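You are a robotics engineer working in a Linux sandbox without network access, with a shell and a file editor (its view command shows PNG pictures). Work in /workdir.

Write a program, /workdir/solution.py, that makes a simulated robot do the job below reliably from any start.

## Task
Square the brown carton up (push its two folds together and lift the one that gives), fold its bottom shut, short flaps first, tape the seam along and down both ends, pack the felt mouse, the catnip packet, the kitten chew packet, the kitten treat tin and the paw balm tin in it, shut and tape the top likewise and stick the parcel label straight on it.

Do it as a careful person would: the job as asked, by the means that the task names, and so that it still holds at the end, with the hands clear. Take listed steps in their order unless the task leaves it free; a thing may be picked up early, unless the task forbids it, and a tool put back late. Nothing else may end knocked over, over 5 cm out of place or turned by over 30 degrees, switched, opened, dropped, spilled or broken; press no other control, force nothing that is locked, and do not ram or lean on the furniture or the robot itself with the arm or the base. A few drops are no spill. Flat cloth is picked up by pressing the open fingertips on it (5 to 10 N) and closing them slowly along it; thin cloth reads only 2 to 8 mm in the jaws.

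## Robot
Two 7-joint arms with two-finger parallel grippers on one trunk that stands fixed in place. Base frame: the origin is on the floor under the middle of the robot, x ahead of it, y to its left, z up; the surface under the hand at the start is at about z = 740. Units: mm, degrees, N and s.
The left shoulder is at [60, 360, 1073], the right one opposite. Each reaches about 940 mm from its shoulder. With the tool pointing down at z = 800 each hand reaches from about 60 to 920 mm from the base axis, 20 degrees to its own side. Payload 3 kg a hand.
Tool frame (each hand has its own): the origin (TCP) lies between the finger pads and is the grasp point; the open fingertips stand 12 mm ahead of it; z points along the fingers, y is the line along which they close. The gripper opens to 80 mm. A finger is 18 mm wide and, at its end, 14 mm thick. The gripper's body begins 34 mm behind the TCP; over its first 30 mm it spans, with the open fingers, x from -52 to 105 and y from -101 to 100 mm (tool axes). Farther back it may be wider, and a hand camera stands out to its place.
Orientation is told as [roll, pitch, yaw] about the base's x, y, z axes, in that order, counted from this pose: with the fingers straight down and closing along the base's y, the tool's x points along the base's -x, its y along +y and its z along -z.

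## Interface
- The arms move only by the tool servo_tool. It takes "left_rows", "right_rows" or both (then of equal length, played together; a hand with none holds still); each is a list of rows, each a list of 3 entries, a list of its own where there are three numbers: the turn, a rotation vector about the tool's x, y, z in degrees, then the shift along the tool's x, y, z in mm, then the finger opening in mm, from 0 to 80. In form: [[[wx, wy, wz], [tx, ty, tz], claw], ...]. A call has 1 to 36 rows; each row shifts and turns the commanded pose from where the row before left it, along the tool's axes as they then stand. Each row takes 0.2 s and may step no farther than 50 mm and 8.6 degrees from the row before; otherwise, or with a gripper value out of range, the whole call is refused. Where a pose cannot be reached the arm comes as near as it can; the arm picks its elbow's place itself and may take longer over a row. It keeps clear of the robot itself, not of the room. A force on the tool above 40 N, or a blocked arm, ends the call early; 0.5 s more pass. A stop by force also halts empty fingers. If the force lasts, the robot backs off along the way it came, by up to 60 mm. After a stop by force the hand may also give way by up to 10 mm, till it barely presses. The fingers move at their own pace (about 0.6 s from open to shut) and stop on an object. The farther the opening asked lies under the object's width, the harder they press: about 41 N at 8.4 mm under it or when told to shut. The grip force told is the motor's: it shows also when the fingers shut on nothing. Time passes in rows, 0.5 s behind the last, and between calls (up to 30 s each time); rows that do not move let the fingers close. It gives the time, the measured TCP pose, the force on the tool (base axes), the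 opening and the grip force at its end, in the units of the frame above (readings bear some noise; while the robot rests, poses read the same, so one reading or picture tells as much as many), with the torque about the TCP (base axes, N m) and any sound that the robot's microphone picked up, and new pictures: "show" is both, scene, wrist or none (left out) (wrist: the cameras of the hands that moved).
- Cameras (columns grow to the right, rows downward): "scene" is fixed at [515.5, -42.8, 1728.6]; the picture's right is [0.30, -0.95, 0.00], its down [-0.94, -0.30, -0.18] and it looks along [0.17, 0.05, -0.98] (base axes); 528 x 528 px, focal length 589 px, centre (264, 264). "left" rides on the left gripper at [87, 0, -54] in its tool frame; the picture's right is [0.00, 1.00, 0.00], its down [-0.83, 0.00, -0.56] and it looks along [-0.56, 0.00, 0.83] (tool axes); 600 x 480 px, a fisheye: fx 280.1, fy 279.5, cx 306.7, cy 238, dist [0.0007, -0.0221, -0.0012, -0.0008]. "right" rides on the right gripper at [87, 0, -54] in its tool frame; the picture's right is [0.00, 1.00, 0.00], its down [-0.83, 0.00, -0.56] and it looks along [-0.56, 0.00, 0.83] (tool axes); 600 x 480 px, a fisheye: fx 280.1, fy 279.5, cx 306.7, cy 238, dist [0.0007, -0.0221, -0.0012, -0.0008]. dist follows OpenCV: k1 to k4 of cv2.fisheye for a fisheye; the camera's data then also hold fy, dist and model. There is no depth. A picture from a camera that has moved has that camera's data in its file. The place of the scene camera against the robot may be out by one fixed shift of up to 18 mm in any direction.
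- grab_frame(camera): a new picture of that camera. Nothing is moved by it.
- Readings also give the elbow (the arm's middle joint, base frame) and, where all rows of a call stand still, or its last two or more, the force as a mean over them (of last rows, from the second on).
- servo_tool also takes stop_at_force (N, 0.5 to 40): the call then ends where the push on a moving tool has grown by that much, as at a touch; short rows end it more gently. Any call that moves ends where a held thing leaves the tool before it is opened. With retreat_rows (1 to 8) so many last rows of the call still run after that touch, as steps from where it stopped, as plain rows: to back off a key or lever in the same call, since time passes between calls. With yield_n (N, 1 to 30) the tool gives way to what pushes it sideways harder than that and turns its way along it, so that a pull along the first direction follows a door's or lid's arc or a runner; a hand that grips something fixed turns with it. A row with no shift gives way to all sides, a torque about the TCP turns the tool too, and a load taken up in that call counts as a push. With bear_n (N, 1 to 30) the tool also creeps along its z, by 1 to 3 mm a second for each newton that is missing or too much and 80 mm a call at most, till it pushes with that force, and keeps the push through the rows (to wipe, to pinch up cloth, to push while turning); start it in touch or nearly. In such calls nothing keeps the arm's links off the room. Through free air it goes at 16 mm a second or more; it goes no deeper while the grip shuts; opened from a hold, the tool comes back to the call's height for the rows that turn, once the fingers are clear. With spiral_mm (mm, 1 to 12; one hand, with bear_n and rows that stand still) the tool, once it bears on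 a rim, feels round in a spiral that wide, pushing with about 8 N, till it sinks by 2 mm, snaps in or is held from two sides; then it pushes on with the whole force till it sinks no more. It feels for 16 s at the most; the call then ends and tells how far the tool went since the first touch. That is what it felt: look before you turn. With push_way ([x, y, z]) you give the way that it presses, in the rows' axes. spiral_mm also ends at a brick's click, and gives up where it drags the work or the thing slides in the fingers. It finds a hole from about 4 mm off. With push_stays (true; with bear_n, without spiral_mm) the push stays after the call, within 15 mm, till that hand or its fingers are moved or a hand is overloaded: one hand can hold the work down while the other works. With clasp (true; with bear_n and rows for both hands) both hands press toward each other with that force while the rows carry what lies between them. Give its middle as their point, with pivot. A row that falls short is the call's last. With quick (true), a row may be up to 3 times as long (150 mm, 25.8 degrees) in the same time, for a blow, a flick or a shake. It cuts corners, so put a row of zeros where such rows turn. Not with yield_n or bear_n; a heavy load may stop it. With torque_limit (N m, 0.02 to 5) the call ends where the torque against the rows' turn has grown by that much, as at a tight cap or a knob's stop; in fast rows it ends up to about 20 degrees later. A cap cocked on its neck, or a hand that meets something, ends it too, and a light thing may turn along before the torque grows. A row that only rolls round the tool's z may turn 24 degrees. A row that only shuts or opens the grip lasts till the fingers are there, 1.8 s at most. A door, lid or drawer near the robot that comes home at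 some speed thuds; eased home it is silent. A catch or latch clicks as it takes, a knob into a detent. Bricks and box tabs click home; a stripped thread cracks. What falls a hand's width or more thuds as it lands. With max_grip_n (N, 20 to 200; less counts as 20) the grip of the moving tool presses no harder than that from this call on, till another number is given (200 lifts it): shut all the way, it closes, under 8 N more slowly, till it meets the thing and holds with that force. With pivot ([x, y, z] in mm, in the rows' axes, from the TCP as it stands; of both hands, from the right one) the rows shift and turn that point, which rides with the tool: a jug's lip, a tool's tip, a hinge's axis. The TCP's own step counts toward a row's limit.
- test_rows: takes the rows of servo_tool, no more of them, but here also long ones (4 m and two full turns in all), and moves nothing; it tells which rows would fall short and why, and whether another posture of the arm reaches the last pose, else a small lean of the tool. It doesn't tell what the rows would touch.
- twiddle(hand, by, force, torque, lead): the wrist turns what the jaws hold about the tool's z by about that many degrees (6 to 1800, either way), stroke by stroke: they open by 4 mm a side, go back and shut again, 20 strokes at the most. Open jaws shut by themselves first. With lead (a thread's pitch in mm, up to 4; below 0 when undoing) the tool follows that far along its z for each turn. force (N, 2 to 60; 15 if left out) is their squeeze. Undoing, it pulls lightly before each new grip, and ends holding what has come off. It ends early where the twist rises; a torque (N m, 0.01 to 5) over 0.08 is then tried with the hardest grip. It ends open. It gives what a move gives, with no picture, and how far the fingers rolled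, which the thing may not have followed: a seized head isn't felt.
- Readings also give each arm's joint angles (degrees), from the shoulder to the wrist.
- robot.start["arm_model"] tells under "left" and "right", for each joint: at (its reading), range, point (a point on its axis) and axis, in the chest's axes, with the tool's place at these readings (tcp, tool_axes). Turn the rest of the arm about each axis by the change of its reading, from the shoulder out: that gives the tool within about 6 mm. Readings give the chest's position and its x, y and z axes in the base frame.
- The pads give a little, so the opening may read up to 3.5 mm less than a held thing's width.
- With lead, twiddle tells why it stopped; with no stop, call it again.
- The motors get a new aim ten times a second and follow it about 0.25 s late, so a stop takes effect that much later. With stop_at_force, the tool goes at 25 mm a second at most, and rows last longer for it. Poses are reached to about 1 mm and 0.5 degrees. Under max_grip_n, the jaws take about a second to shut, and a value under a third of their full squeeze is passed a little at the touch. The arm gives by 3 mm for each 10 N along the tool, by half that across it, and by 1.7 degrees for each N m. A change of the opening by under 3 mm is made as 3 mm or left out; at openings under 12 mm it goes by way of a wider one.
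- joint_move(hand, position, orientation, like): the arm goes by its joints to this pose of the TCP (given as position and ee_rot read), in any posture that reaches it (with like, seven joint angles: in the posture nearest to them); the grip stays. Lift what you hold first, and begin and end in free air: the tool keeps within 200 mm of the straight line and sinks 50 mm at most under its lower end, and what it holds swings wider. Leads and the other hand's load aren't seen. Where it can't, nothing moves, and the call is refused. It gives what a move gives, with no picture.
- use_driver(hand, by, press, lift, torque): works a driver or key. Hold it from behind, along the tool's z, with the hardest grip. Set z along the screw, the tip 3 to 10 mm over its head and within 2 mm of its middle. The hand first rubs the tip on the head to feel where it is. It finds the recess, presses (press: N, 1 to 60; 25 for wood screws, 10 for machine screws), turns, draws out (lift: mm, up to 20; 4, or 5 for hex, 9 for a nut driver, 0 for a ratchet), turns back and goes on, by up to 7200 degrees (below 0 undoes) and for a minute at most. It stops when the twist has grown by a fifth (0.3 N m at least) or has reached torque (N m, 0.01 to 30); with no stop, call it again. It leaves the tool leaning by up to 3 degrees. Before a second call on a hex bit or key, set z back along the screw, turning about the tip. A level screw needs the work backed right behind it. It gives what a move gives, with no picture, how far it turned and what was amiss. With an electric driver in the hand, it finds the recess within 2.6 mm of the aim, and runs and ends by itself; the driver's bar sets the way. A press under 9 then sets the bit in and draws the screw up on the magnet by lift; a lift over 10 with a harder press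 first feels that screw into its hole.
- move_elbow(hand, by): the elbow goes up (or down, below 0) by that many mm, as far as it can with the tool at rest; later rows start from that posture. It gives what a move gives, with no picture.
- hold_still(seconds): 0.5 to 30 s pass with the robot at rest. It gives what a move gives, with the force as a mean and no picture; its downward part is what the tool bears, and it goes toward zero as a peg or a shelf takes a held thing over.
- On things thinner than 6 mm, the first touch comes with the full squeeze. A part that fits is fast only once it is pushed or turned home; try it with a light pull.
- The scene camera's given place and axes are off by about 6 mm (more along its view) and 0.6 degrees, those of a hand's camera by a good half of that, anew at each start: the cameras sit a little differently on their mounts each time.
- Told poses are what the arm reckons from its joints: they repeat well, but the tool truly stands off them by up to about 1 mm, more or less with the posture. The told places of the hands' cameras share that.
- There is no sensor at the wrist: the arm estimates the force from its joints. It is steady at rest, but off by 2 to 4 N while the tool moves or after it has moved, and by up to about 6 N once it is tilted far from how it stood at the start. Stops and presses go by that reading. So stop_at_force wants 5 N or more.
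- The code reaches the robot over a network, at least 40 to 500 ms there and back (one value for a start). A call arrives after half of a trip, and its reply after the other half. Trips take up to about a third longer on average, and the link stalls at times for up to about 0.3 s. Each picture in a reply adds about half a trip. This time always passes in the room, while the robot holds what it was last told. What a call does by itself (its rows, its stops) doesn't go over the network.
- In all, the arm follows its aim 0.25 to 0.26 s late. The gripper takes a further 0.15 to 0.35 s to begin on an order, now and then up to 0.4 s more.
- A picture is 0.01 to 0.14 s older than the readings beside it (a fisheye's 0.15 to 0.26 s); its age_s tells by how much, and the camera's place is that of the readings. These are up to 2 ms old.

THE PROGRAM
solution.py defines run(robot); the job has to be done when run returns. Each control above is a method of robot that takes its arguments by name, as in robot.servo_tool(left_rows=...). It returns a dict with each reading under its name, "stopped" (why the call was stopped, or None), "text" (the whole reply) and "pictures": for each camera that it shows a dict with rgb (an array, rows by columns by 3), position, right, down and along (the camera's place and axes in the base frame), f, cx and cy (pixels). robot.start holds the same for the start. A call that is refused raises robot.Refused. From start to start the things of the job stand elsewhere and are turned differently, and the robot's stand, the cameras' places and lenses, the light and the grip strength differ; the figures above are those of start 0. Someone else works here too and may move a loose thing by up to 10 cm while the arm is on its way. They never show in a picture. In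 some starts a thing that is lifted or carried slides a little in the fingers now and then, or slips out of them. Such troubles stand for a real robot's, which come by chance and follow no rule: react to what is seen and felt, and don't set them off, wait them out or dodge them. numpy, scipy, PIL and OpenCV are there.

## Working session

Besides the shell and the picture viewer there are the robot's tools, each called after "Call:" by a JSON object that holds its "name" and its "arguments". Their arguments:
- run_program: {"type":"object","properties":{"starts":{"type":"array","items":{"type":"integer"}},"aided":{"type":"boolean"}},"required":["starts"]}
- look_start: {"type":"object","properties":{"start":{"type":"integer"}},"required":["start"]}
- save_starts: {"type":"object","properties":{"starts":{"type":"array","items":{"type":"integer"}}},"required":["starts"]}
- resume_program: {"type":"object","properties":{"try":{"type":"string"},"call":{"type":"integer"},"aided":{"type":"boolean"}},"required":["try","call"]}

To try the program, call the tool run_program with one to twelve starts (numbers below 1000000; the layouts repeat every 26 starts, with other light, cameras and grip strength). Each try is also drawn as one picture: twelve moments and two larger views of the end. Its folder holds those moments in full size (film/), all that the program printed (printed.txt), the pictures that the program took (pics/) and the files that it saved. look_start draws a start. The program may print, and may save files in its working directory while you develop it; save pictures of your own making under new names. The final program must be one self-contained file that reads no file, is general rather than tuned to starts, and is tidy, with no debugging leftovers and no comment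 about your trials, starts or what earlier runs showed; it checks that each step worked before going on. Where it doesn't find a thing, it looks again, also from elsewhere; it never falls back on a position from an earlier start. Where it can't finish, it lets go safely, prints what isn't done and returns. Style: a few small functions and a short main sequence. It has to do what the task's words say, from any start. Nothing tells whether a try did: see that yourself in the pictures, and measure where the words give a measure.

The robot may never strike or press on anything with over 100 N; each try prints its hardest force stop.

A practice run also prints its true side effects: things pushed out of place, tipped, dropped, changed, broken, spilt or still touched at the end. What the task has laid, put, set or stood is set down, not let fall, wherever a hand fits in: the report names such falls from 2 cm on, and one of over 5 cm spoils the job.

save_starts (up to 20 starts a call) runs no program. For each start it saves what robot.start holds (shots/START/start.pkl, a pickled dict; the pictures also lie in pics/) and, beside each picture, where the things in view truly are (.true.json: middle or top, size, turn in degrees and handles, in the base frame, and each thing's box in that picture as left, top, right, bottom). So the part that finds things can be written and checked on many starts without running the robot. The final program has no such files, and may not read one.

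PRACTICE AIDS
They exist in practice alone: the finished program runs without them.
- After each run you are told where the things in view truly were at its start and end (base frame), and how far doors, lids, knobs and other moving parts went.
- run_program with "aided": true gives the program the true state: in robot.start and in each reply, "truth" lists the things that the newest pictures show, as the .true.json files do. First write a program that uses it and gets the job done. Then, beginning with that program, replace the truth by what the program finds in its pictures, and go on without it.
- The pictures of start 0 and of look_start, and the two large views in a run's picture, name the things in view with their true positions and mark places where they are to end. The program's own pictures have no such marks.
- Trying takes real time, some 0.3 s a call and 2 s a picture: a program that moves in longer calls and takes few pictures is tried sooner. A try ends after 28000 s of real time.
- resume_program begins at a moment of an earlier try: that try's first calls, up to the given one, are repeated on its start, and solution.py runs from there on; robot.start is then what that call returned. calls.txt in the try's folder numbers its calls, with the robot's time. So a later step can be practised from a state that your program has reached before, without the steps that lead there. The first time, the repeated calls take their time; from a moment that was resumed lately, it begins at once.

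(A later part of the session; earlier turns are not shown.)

```bash
cd /workdir && ls -la . dev runs
```

```text
.:
total 92
drwxr-xr-x  8 agent agent  4096 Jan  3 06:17 .
drwxr-xr-x 22 root  root   4096 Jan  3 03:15 ..
drwxr-xr-x  2 agent agent  4096 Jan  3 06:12 dev
-rw-r--r--  1 agent agent  1130 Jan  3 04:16 fit1.py
-rw-r--r--  1 agent agent  1328 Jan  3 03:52 k1.py
-rw-r--r--  1 agent agent   974 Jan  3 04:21 k2.py
-rw-r--r--  1 agent agent   549 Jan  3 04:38 k3.py
-rw-r--r--  1 agent agent   729 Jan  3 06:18 k4.py
-rw-r--r--  1 agent agent  1949 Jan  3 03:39 kin.py
-rwxr-xr-x  1 agent agent   984 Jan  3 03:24 m.py
drwxr-xr-x  2 agent agent  4096 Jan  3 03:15 pics
drwxr-xr-x 22 agent agent  4096 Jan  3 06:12 runs
drwxr-xr-x 40 agent agent  4096 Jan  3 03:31 shots
-rw-r--r--  1 agent agent 13697 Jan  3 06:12 solution.py
drwxr-xr-x  3 agent agent  4096 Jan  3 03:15 start0
-rw-r--r--  1 agent agent  1149 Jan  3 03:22 tab.py
-rw-r--r--  1 agent agent   350 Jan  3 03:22 tab2.py
drwxr-xr-x  2 agent agent  4096 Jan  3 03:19 v
-rw-r--r--  1 agent agent  2826 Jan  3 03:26 vis.py

dev:
total 36
drwxr-xr-x 2 agent agent 4096 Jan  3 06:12 .
drwxr-xr-x 8 agent agent 4096 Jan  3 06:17 ..
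-rw-r--r-- 1 agent agent 5057 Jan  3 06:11 base.py
-rw-r--r-- 1 agent agent 1198 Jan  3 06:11 e1.py
-rw-r--r-- 1 agent agent 4365 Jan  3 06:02 fl.py
-rw-r--r-- 1 agent agent  804 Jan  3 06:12 gun.py
-rw-r--r-- 1 agent agent 2273 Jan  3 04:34 sq.py

runs:
total 88
drwxr-xr-x 22 agent agent 4096 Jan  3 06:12 .
drwxr-xr-x  8 agent agent 4096 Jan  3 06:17 ..
drwxr-xr-x  4 agent agent 4096 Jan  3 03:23 003_start0
drwxr-xr-x  4 agent agent 4096 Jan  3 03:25 004_start0
drwxr-xr-x  4 agent agent 4096 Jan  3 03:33 006_start104
drwxr-xr-x  4 agent agent 4096 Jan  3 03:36 007_start104
drwxr-xr-x  4 agent agent 4096 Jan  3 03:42 008_start104
drwxr-xr-x  4 agent agent 4096 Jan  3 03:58 009_start104
drwxr-xr-x  4 agent agent 4096 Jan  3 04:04 010_start104
drwxr-xr-x  4 agent agent 4096 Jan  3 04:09 011_start104
drwxr-xr-x  4 agent agent 4096 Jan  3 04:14 012_start104
drwxr-xr-x  4 agent agent 4096 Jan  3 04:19 013_start104
drwxr-xr-x  4 agent agent 4096 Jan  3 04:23 014_start104
drwxr-xr-x  4 agent agent 4096 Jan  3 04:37 015_start104
drwxr-xr-x  4 agent agent 4096 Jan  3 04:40 016_start104
drwxr-xr-x  4 agent agent 4096 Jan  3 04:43 017_start104
drwxr-xr-x  4 agent agent 4096 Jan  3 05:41 018_start104
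drwxr-xr-x  4 agent agent 4096 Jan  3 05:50 019_start104
drwxr-xr-x  4 agent agent 4096 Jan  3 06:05 020_start104
drwxr-xr-x  4 agent agent 4096 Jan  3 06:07 021_start104
drwxr-xr-x  4 agent agent 4096 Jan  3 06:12 022_start104
drwxr-xr-x  4 agent agent 4096 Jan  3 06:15 023_start104
```

```bash
cd /workdir && cat dev/base.py dev/sq.py dev/fl.py dev/gun.py dev/e1.py
```

```text
import numpy as np, cv2, pickle, warnings
warnings.simplefilter('ignore')
from scipy.spatial.transform import Rotation as Rot
np.set_printoptions(precision=1, suppress=True, linewidth=200)
DOWN = np.diag([-1.0, 1.0, -1.0])
HANDS = ('left', 'right')
def V(*a): return np.array(a, float)
X, Y, Z = np.eye(3)
def unit(v): v = np.asarray(v, float); return v / np.linalg.norm(v)
def rot(axis, deg): return Rot.from_rotvec(unit(axis) * np.radians(deg)).as_matrix()
def rpy(r, p, y): return Rot.from_euler('xyz', [r, p, y], degrees=True).as_matrix() @ DOWN
def to_rpy(R): return Rot.from_matrix(R @ DOWN).as_euler('xyz', degrees=True)
def axes(z, x):
    z = unit(z); x = np.asarray(x, float); x = unit(x - z * (x @ z))
    return np.column_stack([x, np.cross(z, x), z])
def sind(a): return np.sin(np.radians(a))
def cosd(a): return np.cos(np.radians(a))
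def line(a, b, n):
    rv = Rot.from_matrix(a[1].T @ b[1]).as_rotvec()
    return [(a[0] + (b[0] - a[0]) * k / n, a[1] @ Rot.from_rotvec(rv * k / n).as_matrix()) for k in range(1, n + 1)]
def steps(a, b, step, turn):
    return max(1, int(np.ceil(np.linalg.norm(b[0] - a[0]) / step - 1e-6)), int(np.ceil(np.degrees(Rot.from_matrix(a[1].T @ b[1]).magnitude()) / turn - 1e-6)))
class Bot:
    def __init__(s, robot):
        s.r = robot; s.last = dict(robot.start); s.claw = {h: min(80, s.last[h + '_width']) for h in HANDS}
        s.aim = {h: s.pose(h) for h in HANDS}; s.n = 0
    def take(s, rep):
        s.last.update(rep); s.n += 1
        for l in rep.get('text', '').split('\n'):
            if l.strip() and not l.startswith(('clock', 'left_', 'right_', 'chest', 'stops so far', 'left joints', 'right joints')) and '.png' not in l: print('   #%d NOTE' % s.n, l[:240])
        return rep
    def pose(s, h): return V(*s.last[h + '_position']), rpy(*s.last[h + '_ee_rot'])
    def force(s, h): return V(*s.last[h + '_wrist_force'])
    def sync(s, *hs):
        for h in hs or HANDS: s.aim[h] = s.pose(h)
    def show(s, tag='', hs=HANDS):
        o = '%s #%d t=%.1f' % (tag, s.n, s.last['clock'])
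        for h in hs:
            o += '\n    %s p%s r%s F%s M%s w%.1f g%.0f q%s' % (h[0], V(*s.last[h + '_position']), V(*s.last[h + '_ee_rot']), s.force(h), s.last[h + '_moment'], s.last[h + '_width'], s.last[h + '_grip_force'], np.round(s.last[h + '_joint angles']))
        print(o)
    def play(s, paths, **kw):
        n = max(len(v) for v in paths.values())
        paths = {h: v + [v[-1]] * (n - len(v)) for h, v in paths.items()}
        for i in range(0, n, 36):
            a = {}
            for h, v in paths.items():
                rows = a[h + '_rows'] = []
                p, R = s.aim[h]
                for e in v[i:i + 36]:
                    q, Q = e[:2]
                    if len(e) > 2: s.claw[h] = e[2]
                    rows.append([Rot.from_matrix(R.T @ Q).as_rotvec(degrees=True).tolist(), (R.T @ (q - p)).tolist(), float(s.claw[h])])
                    p, R = q, Q
                s.aim[h] = (p, R)
            k = dict(kw)
            if i + 36 < n: k.pop('show', None)
            rep = s.take(s.r.servo_tool(**a, **k))
            if rep['stopped'] or 'bear_n' in kw or 'short' in rep['text']: s.sync(*paths)
            if rep['stopped'] or 'short' in rep['text']: break
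        return rep
    def go(s, step=40, turn=8, free=True, **kw):
        tg = {h: kw.pop(h) for h in HANDS if h in kw}
        if free: s.sync(*tg)
        end = {}
        for h, t in tg.items():
            p, R = s.aim[h]
            end[h] = (p if t[0] is None else V(*t[0]), R if len(t) < 2 or t[1] is None else t[1])
            if len(t) > 2: s.claw[h] = t[2]
        n = max(steps(s.aim[h], end[h], step, turn) for h in tg)
        return s.play({h: line(s.aim[h], end[h], n) for h in tg}, **kw)
    def by(s, free=False, **kw):
        for h in HANDS:
            if h in kw:
                if free: s.sync(h)
                kw[h] = (s.aim[h][0] + V(*kw[h]),)
        return s.go(free=False, **kw)
    def jump(s, h, p, R, like=None):
        kw = {'like': [float(v) for v in like]} if like is not None else {}
        s.take(s.r.joint_move(hand=h, position=[float(v) for v in p], orientation=to_rpy(R).tolist(), **kw)); s.sync(h)
    def pic(s, cam):
        rep = s.r.grab_frame(camera=cam); s.n += 1
        if 'truth' in rep: s.last['truth'] = rep['truth']
        return rep['pictures'][cam]
def truth(b, tag=''):
    T = {e['name']: e for e in b.last.get('truth', [])}
    o = []
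    for k, e in T.items():
        if k == 'brown carton': o.append('C%s y%d t%d' % ([int(v) for v in e['centre']], e['yaw'], e['tilt']))
        elif k.startswith('brown carton') and 'now' in e: o.append('%s:%.0f' % (''.join(w[0] for w in k.split()[2:]).upper(), e['now']))
        elif 'gun' in k and 'board' not in k: o.append('G%s y%d t%d' % ([int(v) for v in e['centre']], e['yaw'], e['tilt']))
    print(tag, 'TRUE', ' '.join(sorted(o)))
    return T
def brief(b, tag=''):
    print(tag, '#%d t=%.0f' % (b.n, b.last['clock']), *['%s%s F%s' % (h[0], b.pose(h)[0], b.force(h)) for h in HANDS])
T = 740.0
CARD = 3.6
def tool(side, e, tilt=0):  # side +1 left; camera outside
    return axes(-Z * cosd(tilt) - side * e * sind(tilt), side * e)
def at(p, R, up=0):   # finger's inner side face, `up` above its tip, lies at p
    return (p - R @ V(-9, 0, 12 - up), R)
def square(b, A, C, goal, top=122):
    """A, C: xy of folds. goal: xy of the squared tube's centre"""
    e = unit(np.r_[A - C, 0]); mid = np.r_[(A + C) / 2, T]
    RL, RR = tool(1, e), tool(-1, e)
    for z, gap, st in ((150, 10, 40), (14, 10, 40), (1.2, 10, 3)):
        b.go(left=at(mid + e * (195 + gap) + Z * z, RL) + (50,), right=at(mid - e * (195 + gap) + Z * z, RR) + (50,), step=st)
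    B0 = mid - e * 25
    B1 = np.r_[goal, T] - Y * 110
    yaw0 = np.degrees(np.arctan2(-e[0], e[1]))
    def state(al, be, f, sq, tl, tr):
        e = rot(Z, yaw0 * (1 - f)) @ Y
        B = B0 + (B1 - B0) * f + Z * CARD
        RL, RR = tool(1, e, tl), tool(-1, e, tr); out = CARD * sind(min(max(be, al), 90))
        a = B + 220 * (e * cosd(al) + Z * sind(al)) + RL[:, 0] * out; c = B + 170 * (-e * cosd(be) + Z * sind(be)) + RR[:, 0] * out
        return at(a - e * sq, RL, 2.4), at(c + e * sq, RR, 2.4)
    cur = [V(0, 0, 0, -10, 0, 0)]
    def to(k1, n, tag):
        S = [state(*(cur[0] + (V(*k1) - cur[0]) * i / n)) for i in range(1, n + 1)]; cur[0] = V(*k1)
        b.play({'left': [s[0] for s in S], 'right': [s[1] for s in S]}, show='scene'); brief(b, tag); truth(b)
    to((0, 0, 0, 12, 0, 0), 10, 'press')
    to((0, 4, 0, 13, 0, 0), 12, 'lift')
    to((0, 10, 0, 11, 0, 0), 8, 'lift')
    to((0, 20, 0, 7, 0, 0), 8, 'open')
    to((2, 35, 0.4, 4, 0, 0), 8, '37')
    to((2, 50, 1, 2, 5, 0), 10, '52')
    to((25, 60, 1, 1, 15, 5), 10, '85')
    to((58, 62, 1, 1, 18, 15), 12, '120')
    to((top - 78, 78, 1, 1, 32, 28), 10, 'top')
    to((58, 62, 1, 0, 18, 15), 10, '120')
    to((32, 74, 1, 0, 30, 15), 8, 'back')
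    to((7, 88, 1, 0, 38, 15), 8, 'back')
    b.by(left=Y * 12, right=-Y * 3 + Z * 2, step=2, show='scene'); brief(b, 'off'); truth(b)
    b.by(left=Y * 20 + Z * 120, step=30, show='scene'); brief(b, 'off'); truth(b)
    b.by(right=-Y * 40 + Z * 5, step=4, show='scene'); brief(b, 'off'); truth(b)
    b.by(right=-Y * 150 + Z * 120, step=40, show='scene'); brief(b, 'off'); truth(b)
FLAP, HALF_W, HALF_L = 86.5, 86.8, 111.8
def about(pose, H, axis, deg):
    Q = rot(axis, deg); return (H + Q @ (pose[0] - H), Q @ pose[1]) + tuple(pose[2:])
def see(b, cam, z):
    """-> centre at long hinge height, frame"""
    b.pic(cam); t = truth(b)
    W = {k: V(*e['centre']) for k, e in t.items() if k.endswith('wall')}
    c = t['brown carton']; phi = [e['now'] if 'back' not in k else 180 - e['now'] for k, e in t.items() if k.endswith('wall')]
    F = rot(Z, (c['yaw'] + 90) % 180 - 90); ctr = V(*c['centre'])
    if 'brown carton back wall' in W: ctr = (ctr + W['brown carton back wall']) / 2
    elif len(W) == 2: ctr = sum(W.values()) / 2
    else: print('   !! poor view'); return None
    print('    box', ctr, c['yaw'], phi[:1])
    return np.r_[ctr[:2], z], F
def arc(H, n, th, r=FLAP):
    u = Z * cosd(th) + n * sind(th)
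    return H + u * r + 1.8 * (Z * sind(th) - n * cosd(th))
def splay(b, hinge, F, by=55):
    b.by(left=-Z * 4, step=2)
    P0 = b.aim['left']; H = hinge - Z * 4
    out = list(np.linspace(0, by, 12)[1:]) + list(np.linspace(by, 0.6 * (by - 7), 5)[1:])
    b.play({'left': [about(P0, H, -F[:, 0], a) for a in out]}); brief(b, 'splayed')
    b.by(left=Z * 4, step=2)
    p, R = b.aim['left']
    b.play({'left': [(p, R, 30)] * 3 + line((p, R), (p - R[:, 2] * 70, R), 3)})
def roll(top):
    """(angle, press) along a press-and-roll fold"""
    return [(0, p) for p in (-20, -8, -2, 1, 3, 5)] + [(th, np.interp(th, [0, 14, 30, 50], [5, 4.5, 2, 0.5])) for th in (3, 6, 10, 15, 21, 28, 35, 45, 55, 65, 75, 85, 95, 104, 112) if th <= top]
def fold_short(b, box, end, top=112):
    c, F = box; ex, ey = F[:, 0], F[:, 1]; R = axes(-Z, ey); n = -end * ex
    H = c - n * HALF_L - Z * 4 + ey * 4
    def pose(th, press): return arc(H, n, th, FLAP - press) + Z * (12 + max(0, 15 * np.tan(np.radians(th - 90)) if th > 90 else 0)) - n * 3, R
    b.go(left=pose(0, -35) + (0,))
    b.play({'left': [pose(*k) for k in roll(top)]}); brief(b, 'short'); see(b, 'left', 0)
    b.play({'left': [pose(th, 0) for th in (95, 78, 62)] + [(pose(55, 0)[0] + Z * h, R) for h in (5, 40, 75)]})
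def shut(b, box, z):
    for end in (-1, 1):
        fold_short(b, box, end); box = see(b, 'left', z) or box
    c, F = box; ex, ey = F[:, 0], F[:, 1]; R = axes(-Z, ey)
    hold = c + ey * 14 + Z * (12 - 2.2 - 2)
    def push(th, press):
        dip = max(0, th - 35); Q = axes(ey * cosd(dip) - Z * sind(dip), Z)
        return arc(c - ey * HALF_W + ex * 45, ey, th, FLAP - press) + Q[:, 0] * 9, Q
    b.go(left=(hold + Z * 80, R, 80), right=push(0, -40) + (0,))
    b.play({'left': [(hold + Z * h, R, np.interp(h, [0, 12, 40], [62, 64, 80])) for h in np.linspace(80, 0, 11)[1:]]}); brief(b, 'hold'); box = see(b, 'left', z) or box
    c, F = box; ex, ey = F[:, 0], F[:, 1]
    b.play({'right': [push(*k) for k in roll(35)]}); brief(b, 'N35'); see(b, 'left', z); b.show()
    b.play({'left': [(b.aim['left'][0] + Z * h + ey * d, R) for h, d in ((10, 0), (25, 3), (45, 8), (70, 15), (100, 25), (130, 40))]}); see(b, 'left', z)
    b.play({'right': [push(th, 0.5) for th in np.linspace(35, 80, 7)[1:]], 'left': line(b.aim['left'], (c + V(-65, 100, 170), DOWN), 12)}); brief(b, 'N80'); see(b, 'left', z)
    def press(th):
        Q = axes(ey * sind(35) - Z * cosd(35), Z)
        return arc(c - ey * HALF_W + ex * 70, ey, th, 55) - Q @ V(-9, 0, 12), Q
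    b.play({'right': [push(th, 0) for th in (72, 64, 56, 48)] + line(push(48, 0), press(30), 6)[:0] + [(push(48, 0)[0] + V(0, -12, 14), push(48, 0)[1])]}); box = see(b, 'left', z) or box
    c, F = box; ex, ey = F[:, 0], F[:, 1]
    b.go(right=(press(35)[0] + Z * 25 - ey * 25, press(35)[1]))
    b.play({'right': [press(th) for th in (25, 35, 45, 55, 65, 75, 83, 88, 91, 94)]}); brief(b, 'N90'); box = see(b, 'left', z) or box
    c, F = box; ex, ey = F[:, 0], F[:, 1]; R = axes(-Z, -ex)
    H = c + ey * HALF_W - ex * 65
    def pose(th):
        p = arc(H, -ey, th, 62) if th > 0 else H + Z * 62 + ey * (1.8 - FLAP * sind(th))
        return p - ey * 25 + Z * 12, R
    b.go(left=(pose(-45)[0] + Z * 45, R, 50))
    b.go(left=pose(-45), step=15)
    b.play({'left': [pose(th) for th in np.linspace(-45, 90, 19)[1:]]}); brief(b, 'S90')
    b.by(left=-Z * 4, step=2); brief(b, 'S90'); see(b, 'left', z)
    b.by(right=Z * 40 - ey * 20, step=20); b.by(right=Z * 100 - ey * 150); see(b, 'right', z); b.show()
GRASP = V(-186, 33.5)
def gun_pose(roller, u, v):
    R = np.column_stack([-u, v, np.cross(-u, v)])
    return roller + GRASP[0] * u + GRASP[1] * v, R
def take_gun(b):
    b.pic('right'); g = truth(b).get('blue tape gun', dict(centre=[740, -451, 779], yaw=16))
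    u = rot(Z, g['yaw']) @ X; v = np.cross(Z, u); roller = V(*g['centre']) + 141.5 * u - 50.5 * v
    p, R = gun_pose(roller, u, v)
    b.go(right=(p + Z * 70, R, 55))
    b.go(right=(p, R), step=15)
    b.go(right=(p, R, 0), free=False, max_grip_n=200); b.show('grip', ['right'])
    b.by(right=Z * 60, step=10); b.show('lift', ['right']); b.pic('right'); truth(b)
    return p, R
def on_box(box, x, z, g):
    c, F = box; ex = F[:, 0]
    return gun_pose(c + Z * 1.8 + ex * x + Z * z, ex * sind(g) - Z * cosd(g), ex * cosd(g) + Z * sind(g))
def look(b, tag):
    b.show(tag, ['right']); b.pic('scene'); b.pic('left'); t = truth(b)
    for k, e in t.items():
        if 'tape' in k and 'gun' not in k: print(k, e)
def run(robot):
    b = Bot(robot); b.claw = {'left': 50, 'right': 0}
    b.go(left=((516.5, -30, 925),), step=5); b.show('hold', ['left']); box = see(b, 'right', 916.5)
    b.go(right=((640, -400, 1000), DOWN, 55))
    take_gun(b)
    b.by(right=Z * 250)
    b.go(right=on_box(box, 170, 60, 0)); look(b, 'ready')
    b.go(right=on_box(box, 140, -50, -5), step=20); look(b, 'beside')
    W = 113.6 + 12
    for d in (0, 3, 6):
        b.go(right=on_box(box, W - d, -50, -5), step=3, free=False); b.take(robot.hold_still(seconds=0.5)); brief(b, 'press%d' % d)
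    look(b, 'pressed')
    for z in (-35, -20, -5):
        b.go(right=on_box(box, W - 6, z, -5), step=5, free=False); b.show('up%d' % z, ['right'])
    look(b, 'up')
    b.play({'right': [on_box(box, 111.6 + np.interp(a, [0, 90], [8, 10]) * cosd(a), -2 + 10 * sind(a), 0) for a in (0, 20, 40, 60, 80, 90)]}); look(b, 'corner')
    for x in (95, 80, 65):
        b.go(right=on_box(box, x, 8, 0), step=5, free=False); b.show('top%d' % x, ['right'])
    look(b, 'top')
```

```bash
cd /workdir && ls start0/pics runs/023_start104 runs/023_start104/pics runs/023_start104/film runs/003_start0/pics; cat vis.py k2.py k4.py m.py kin.py; cat runs/016_start104/solution.py | sed -n '/^def run/,$p'
```

```text
runs/003_start0/pics:
000_left.json
000_left.png
000_right.json
000_right.png
000_scene.json
000_scene.png
001_left.json
001_left.png
001_right.json
001_right.png
001_scene.json
001_scene.png
002_left.json
002_left.png
002_right.json
002_right.png
003_left.json
003_left.png
003_right.json
003_right.png
006_left.json
006_left.png
006_right.json
006_right.png
009_left.json
009_left.png
009_right.json
009_right.png
010_left.json
010_left.png
012_left.json
012_left.png

runs/023_start104:
calls.txt
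film
film.png
pics
printed.txt
solution.py

runs/023_start104/film:
00_151s.png
01_160s.png
02_171s.png
03_177s.png
04_180s.png
05_190s.png
06_190s.png
07_190s.png
08_196s.png
09_199s.png
10_205s.png
11_206s.png

runs/023_start104/pics:
093_right.json
093_right.png
095_right.json
095_right.png
097_right.json
097_right.png
103_right.json
103_right.png
107_scene.json
107_scene.png
108_left.json
108_left.png
110_scene.json
110_scene.png
111_left.json
111_left.png
119_scene.json
119_scene.png
120_left.json
120_left.png
124_scene.json
124_scene.png
125_left.json
125_left.png
127_scene.json
127_scene.png
128_left.json
128_left.png
132_scene.json
132_scene.png
133_left.json
133_left.png

start0/pics:
000_left.json
000_left.png
000_right.json
000_right.png
000_scene.json
000_scene.png
import numpy as np, cv2, json
def load(f):
    c=json.load(open(f[:-4]+'.json')); c['rgb']=cv2.imread(f)[:,:,::-1].copy(); return c
def camR(c):
    M=np.array([c['right'],c['down'],c['along']],float); u,_,vt=np.linalg.svd(M); return u@vt
def project(c,P):
    q=(np.asarray(P,float)-np.array(c['position']))@camR(c).T
    x,y,z=q[...,0],q[...,1],q[...,2]
    if c.get('model')=='fisheye':
        r=np.hypot(x,y)+1e-9; t=np.arctan2(r,z); k=c['dist']
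        td=t*(1+k[0]*t**2+k[1]*t**4+k[2]*t**6+k[3]*t**8)
        s=np.where(t<1.5,td/r,1e3)
        return np.stack([c['cx']+c['f']*x*s,c['cy']+c['fy']*y*s],-1)
    z=np.maximum(z,1e-3)
    return np.stack([c['cx']+c['f']*x/z,c['cy']+c.get('fy',c['f'])*y/z],-1)
def ray(c,uv):
    uv=np.asarray(uv,float); x=(uv[...,0]-c['cx'])/c['f']; y=(uv[...,1]-c['cy'])/c.get('fy',c['f'])
    if c.get('model')=='fisheye':
        td=np.hypot(x,y)+1e-9; t=td.copy(); k=c['dist']
        for _ in range(12): t=td/(1+k[0]*t**2+k[1]*t**4+k[2]*t**6+k[3]*t**8)
        d=np.stack([x/td*np.sin(t),y/td*np.sin(t),np.cos(t)],-1)
    else:
        d=np.stack([x,y,np.ones_like(x)],-1); d/=np.linalg.norm(d,axis=-1,keepdims=True)
    return d@camR(c)
def onz(c,uv,z):
    d=ray(c,uv); p=np.array(c['position']); return p+d*((z-p[2])/d[...,2])[...,None]
def tri(obs):
    A=np.zeros((3,3));b=np.zeros(3)
    for c,uv in obs:
        d=ray(c,uv);M=np.eye(3)-np.outer(d,d);A+=M;b+=M@np.array(c['position'])
    P=np.linalg.solve(A,b); return P,[float(np.linalg.norm(project(c,P)-uv)) for c,uv in obs]
def plane(c,o,eu,ev,w,h,res=1.0):
    """o centre; eu right; ev down"""
    u=(np.arange(int(w/res))+.5)*res-w/2; v=(np.arange(int(h/res))+.5)*res-h/2
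    P=np.asarray(o,float)+u[None,:,None]*np.asarray(eu,float)+v[:,None,None]*np.asarray(ev,float)
    uv=project(c,P).astype(np.float32)
    return cv2.remap(c['rgb'],uv[...,0],uv[...,1],cv2.INTER_CUBIC)
def grid(im,w,h,res,step=10,lab=20):
    im=im.copy()
    for a in np.arange(-int(w/2/step)*step,w/2,step):
        x=int((a+w/2)/res); cv2.line(im,(x,0),(x,8),(255,255,255),1)
        if a%lab==0: cv2.putText(im,'%d'%a,(x-10,20),0,.35,(255,255,0),1)
        for b in np.arange(-int(h/2/step)*step,h/2,step):
            y=int((b+h/2)/res); im[max(y-1,0):y+1,max(x-1,0):x+1]=(0,255,255)
    for b in np.arange(-int(h/2/step)*step,h/2,step):
        y=int((b+h/2)/res)
        if b%lab==0: cv2.putText(im,'%d'%b,(0,y+3),0,.35,(255,255,0),1)
    return im
def save(f,ims,cols=1):
    if not isinstance(ims,list): ims=[ims]
    H=max(i.shape[0] for i in ims);W=max(i.shape[1] for i in ims)
    ims=[cv2.copyMakeBorder(np.ascontiguousarray(i),0,H-i.shape[0],0,W-i.shape[1],0) for i in ims]
    while len(ims)%cols: ims.append(np.zeros_like(ims[0]))
    cv2.imwrite(f,np.vstack([np.hstack(ims[i:i+cols]) for i in range(0,len(ims),cols)])[:,:,::-1])
from kin import *
exec(open('dev/base.py').read())
rng=np.random.default_rng(0)
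def sols(h,p,R,n=40):
    A=ARM[h]; out=[]
    for i in range(n):
        q,e=A.ik(p,R,rng.uniform(A.rng[:,0],A.rng[:,1]),80,0.3)
        if e<1: out.append((A.margin(q),q))
    out.sort(key=lambda t:-t[0]); return out
def follow(h,path,q):
    A=ARM[h]; m=99; em=0
    for p,R in path:
        q,e=A.ik(p,R,q,20,0.1); m=min(m,A.margin(q)); em=max(em,e)
    return q,m,em
if __name__=='__main__':
    print(ARM['left'].rng.T)
    for h in HANDS:
      for cam in (Y,-Y):
        a=(V(550,-115,915),axes(X,cam))
        S=sols(h,*a)
        for m,q in S[:2]:
            print(h,cam,round(m),q.round(),ARM[h].fk(q)[2][3].round())
            for yaw in (90,-90):
                mid=(V(700,-100,1050),rot(Y,90)@a[1]); end=(V(650,-100+87*np.sign(yaw),985),rot(Z,yaw)@mid[1])
                q2,m2,e2=follow(h,line(a,mid,12)+line(mid,end,12),q); print('    ',yaw,q2.round(),round(m2),round(e2,1))
from k2 import *
def gp(roller,u,v,pre,flip):
    w=np.cross(u,v); return roller-190*u+33.5*v, axes(-w*cosd(pre)+u*sind(pre),u*flip)
def ob(c,yaw,x,z,g,pre,flip):
    ex=rot(Z,yaw)@X; return gp(c+ex*x+Z*z, ex*sind(g)-Z*cosd(g), ex*cosd(g)+Z*sind(g),pre,flip)
for pre,flip in ((22,1),):
  for c,yaw in ((V(585,-35,918),0),(V(620,0,918),0),(V(620,0,838),0),(V(620,-20,918),-15)):
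    print('pre',pre,c,yaw)
    for k in ((125,-50,-5),(-110,10,55),(-125,-50,58),(-135,-50,30)):
        S=sols('right',*ob(c,yaw,*k,pre,flip),24); seen=[]
        for m,q in S:
            if all(np.abs(q-s).max()>25 for s in seen) and abs(q[0])<100 and len(seen)<3: seen.append(q); print('   ',k,round(m),q.round(),ARM['right'].fk(q)[2][3].round())
#!/usr/bin/env python3
# m.py cols scale files...  (file may carry :x0,y0,x1,y1 crop) -> v/a.png
import sys,cv2,numpy as np,os
out='v/a.png'
a=sys.argv[1:]
if a[0].endswith('.png'): out=a.pop(0)
cols=int(a[0]); sc=float(a[1]); ims=[]
for f in a[2:]:
    crop=None
    if ':' in f: f,c=f.split(':'); crop=list(map(int,c.split(',')))
    im=cv2.imread(f)
    if im is None: print('missing',f); continue
    if crop: im=im[crop[1]:crop[3],crop[0]:crop[2]]
    im=cv2.resize(im,None,fx=sc,fy=sc,interpolation=cv2.INTER_AREA if sc<1 else cv2.INTER_CUBIC)
    cv2.putText(im,os.path.basename(f)[:-4],(4,14),0,0.45,(0,0,0),3);cv2.putText(im,os.path.basename(f)[:-4],(4,14),0,0.45,(0,255,255),1)
    ims.append(im)
H=max(i.shape[0] for i in ims);W=max(i.shape[1] for i in ims)
ims=[cv2.copyMakeBorder(i,0,H-i.shape[0],0,W-i.shape[1],0) for i in ims]
while len(ims)%cols: ims.append(np.zeros_like(ims[0]))
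cv2.imwrite(out,np.vstack([np.hstack(ims[i:i+cols]) for i in range(0,len(ims),cols)]))
import numpy as np, pickle
from scipy.spatial.transform import Rotation as Rot
AM=pickle.load(open('/workdir/shots/0/start.pkl','rb'))['arm_model']
CH=np.array([0,0,1073.])
def skew(a): return np.array([[0,-a[2],a[1]],[a[2],0,-a[0]],[-a[1],a[0],0]])
class Arm:
    def __init__(s,h):
        m=AM[h]; s.at=np.array(m['at']); s.rng=np.array(m['range']); s.pt=np.array(m['point'])+CH; s.ax=np.array(m['axis']); s.ax/=np.linalg.norm(s.ax,axis=1)[:,None]
        s.tcp=np.array(m['tcp'])+CH; u,_,vt=np.linalg.svd(np.array(m['tool_axes']).T); s.R=u@vt; s.K=[skew(a) for a in s.ax]; s.K2=[k@k for k in s.K]
    def fk(s,q):
        R=np.eye(3);t=np.zeros(3);P=[];A=[]
        for i,d in enumerate(np.radians(q-s.at)):
            P.append(R@s.pt[i]+t);A.append(R@s.ax[i])
            E=np.eye(3)+np.sin(d)*s.K[i]+(1-np.cos(d))*s.K2[i]
            t=t+R@(s.pt[i]-E@s.pt[i]);R=R@E
        return R@s.tcp+t,R@s.R,np.array(P),np.array(A)
    def ik(s,p,R,q0,it=60,centre=0.0):
        q=np.array(q0,float); mid=s.rng.mean(1); half=(s.rng[:,1]-s.rng[:,0])/2
        for k in range(it):
            a,B,P,A=s.fk(q); e=np.r_[(p-a)/300,Rot.from_matrix(R@B.T).as_rotvec()]
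            if np.linalg.norm(e)<2e-4 and (centre==0 or k>it-10): break
            J=np.vstack([np.cross(A,a-P).T/300,A.T]); Ji=J.T@np.linalg.inv(J@J.T+1e-4*np.eye(6))
            dq=Ji@e
            if centre and k<it-10: dq+=(np.eye(7)-Ji@J)@(-centre*((q-mid)/half)**5)
            dq=np.degrees(dq); dq*=min(1,15/(np.abs(dq).max()+1e-9)); q=np.clip(q+dq,s.rng[:,0],s.rng[:,1])
        a,B,P,A=s.fk(q)
        return q,np.linalg.norm(p-a)+300*Rot.from_matrix(R@B.T).magnitude()
    def margin(s,q): return min((q-s.rng[:,0]).min(),(s.rng[:,1]-q).min())
ARM={h:Arm(h) for h in ('left','right')}
if __name__=='__main__':
    print(ARM['left'].fk(np.array([11.2, 46.9, 11.5, 100.0, -14.8, 34.7, -58.5]))[:2]); print(ARM['right'].fk(np.array([3.2, 38.7, 0.7, 112.5, -1.1, 28.5, -85.3]))[:2])
def run(robot):
    b = Bot(robot); b.claw = {'left': 50, 'right': 50}
    R = axes(X, Y); P = V(553, -116, 914.5)
    b.go(left=((500, 50, 960), rot(Y, 45) @ R, 60)); b.show('', ['left'])
    b.go(left=(P - X * 60, R), show='wrist'); b.show('', ['left'])
    b.go(left=(P, R), step=15)
    b.go(left=(P, R, 0), free=False, max_grip_n=40, show='scene'); b.show('pinch', ['left']); truth(b)
    b.go(right=((660, -400, 1050),), step=30)
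    goal = V(595, -30, 0)
    def pose(th, yaw, xy, up):
        return np.r_[xy, T + 241 * sind(th) + 174.5 * cosd(th) + up], rot(Z, yaw) @ rot(Y, th) @ R
    path = [pose(90 * k / 15, 0, P[:2] + (V(650, -40) - P[:2]) * k / 15, min(k * 10, 25)) for k in range(1, 16)]
    b.play({'left': path}, show='scene'); b.show('up', ['left']); truth(b)
    end = pose(90, 90, goal[:2] + V(0, 87), 25)
    b.go(left=end, free=False, turn=7, show='scene'); b.show('yawed', ['left']); truth(b)
    b.by(left=-Z * 25, step=5, show='scene'); b.show('down', ['left']); truth(b)
    b.go(left=(None, None, 40), free=False, show='scene'); truth(b)
    b.by(left=Z * 120, show='scene'); T_ = truth(b)
    for k, e in T_.items():
        if 'carton' in k: print(k, e.get('centre'), e.get('now'))
    b.pic('left')
```

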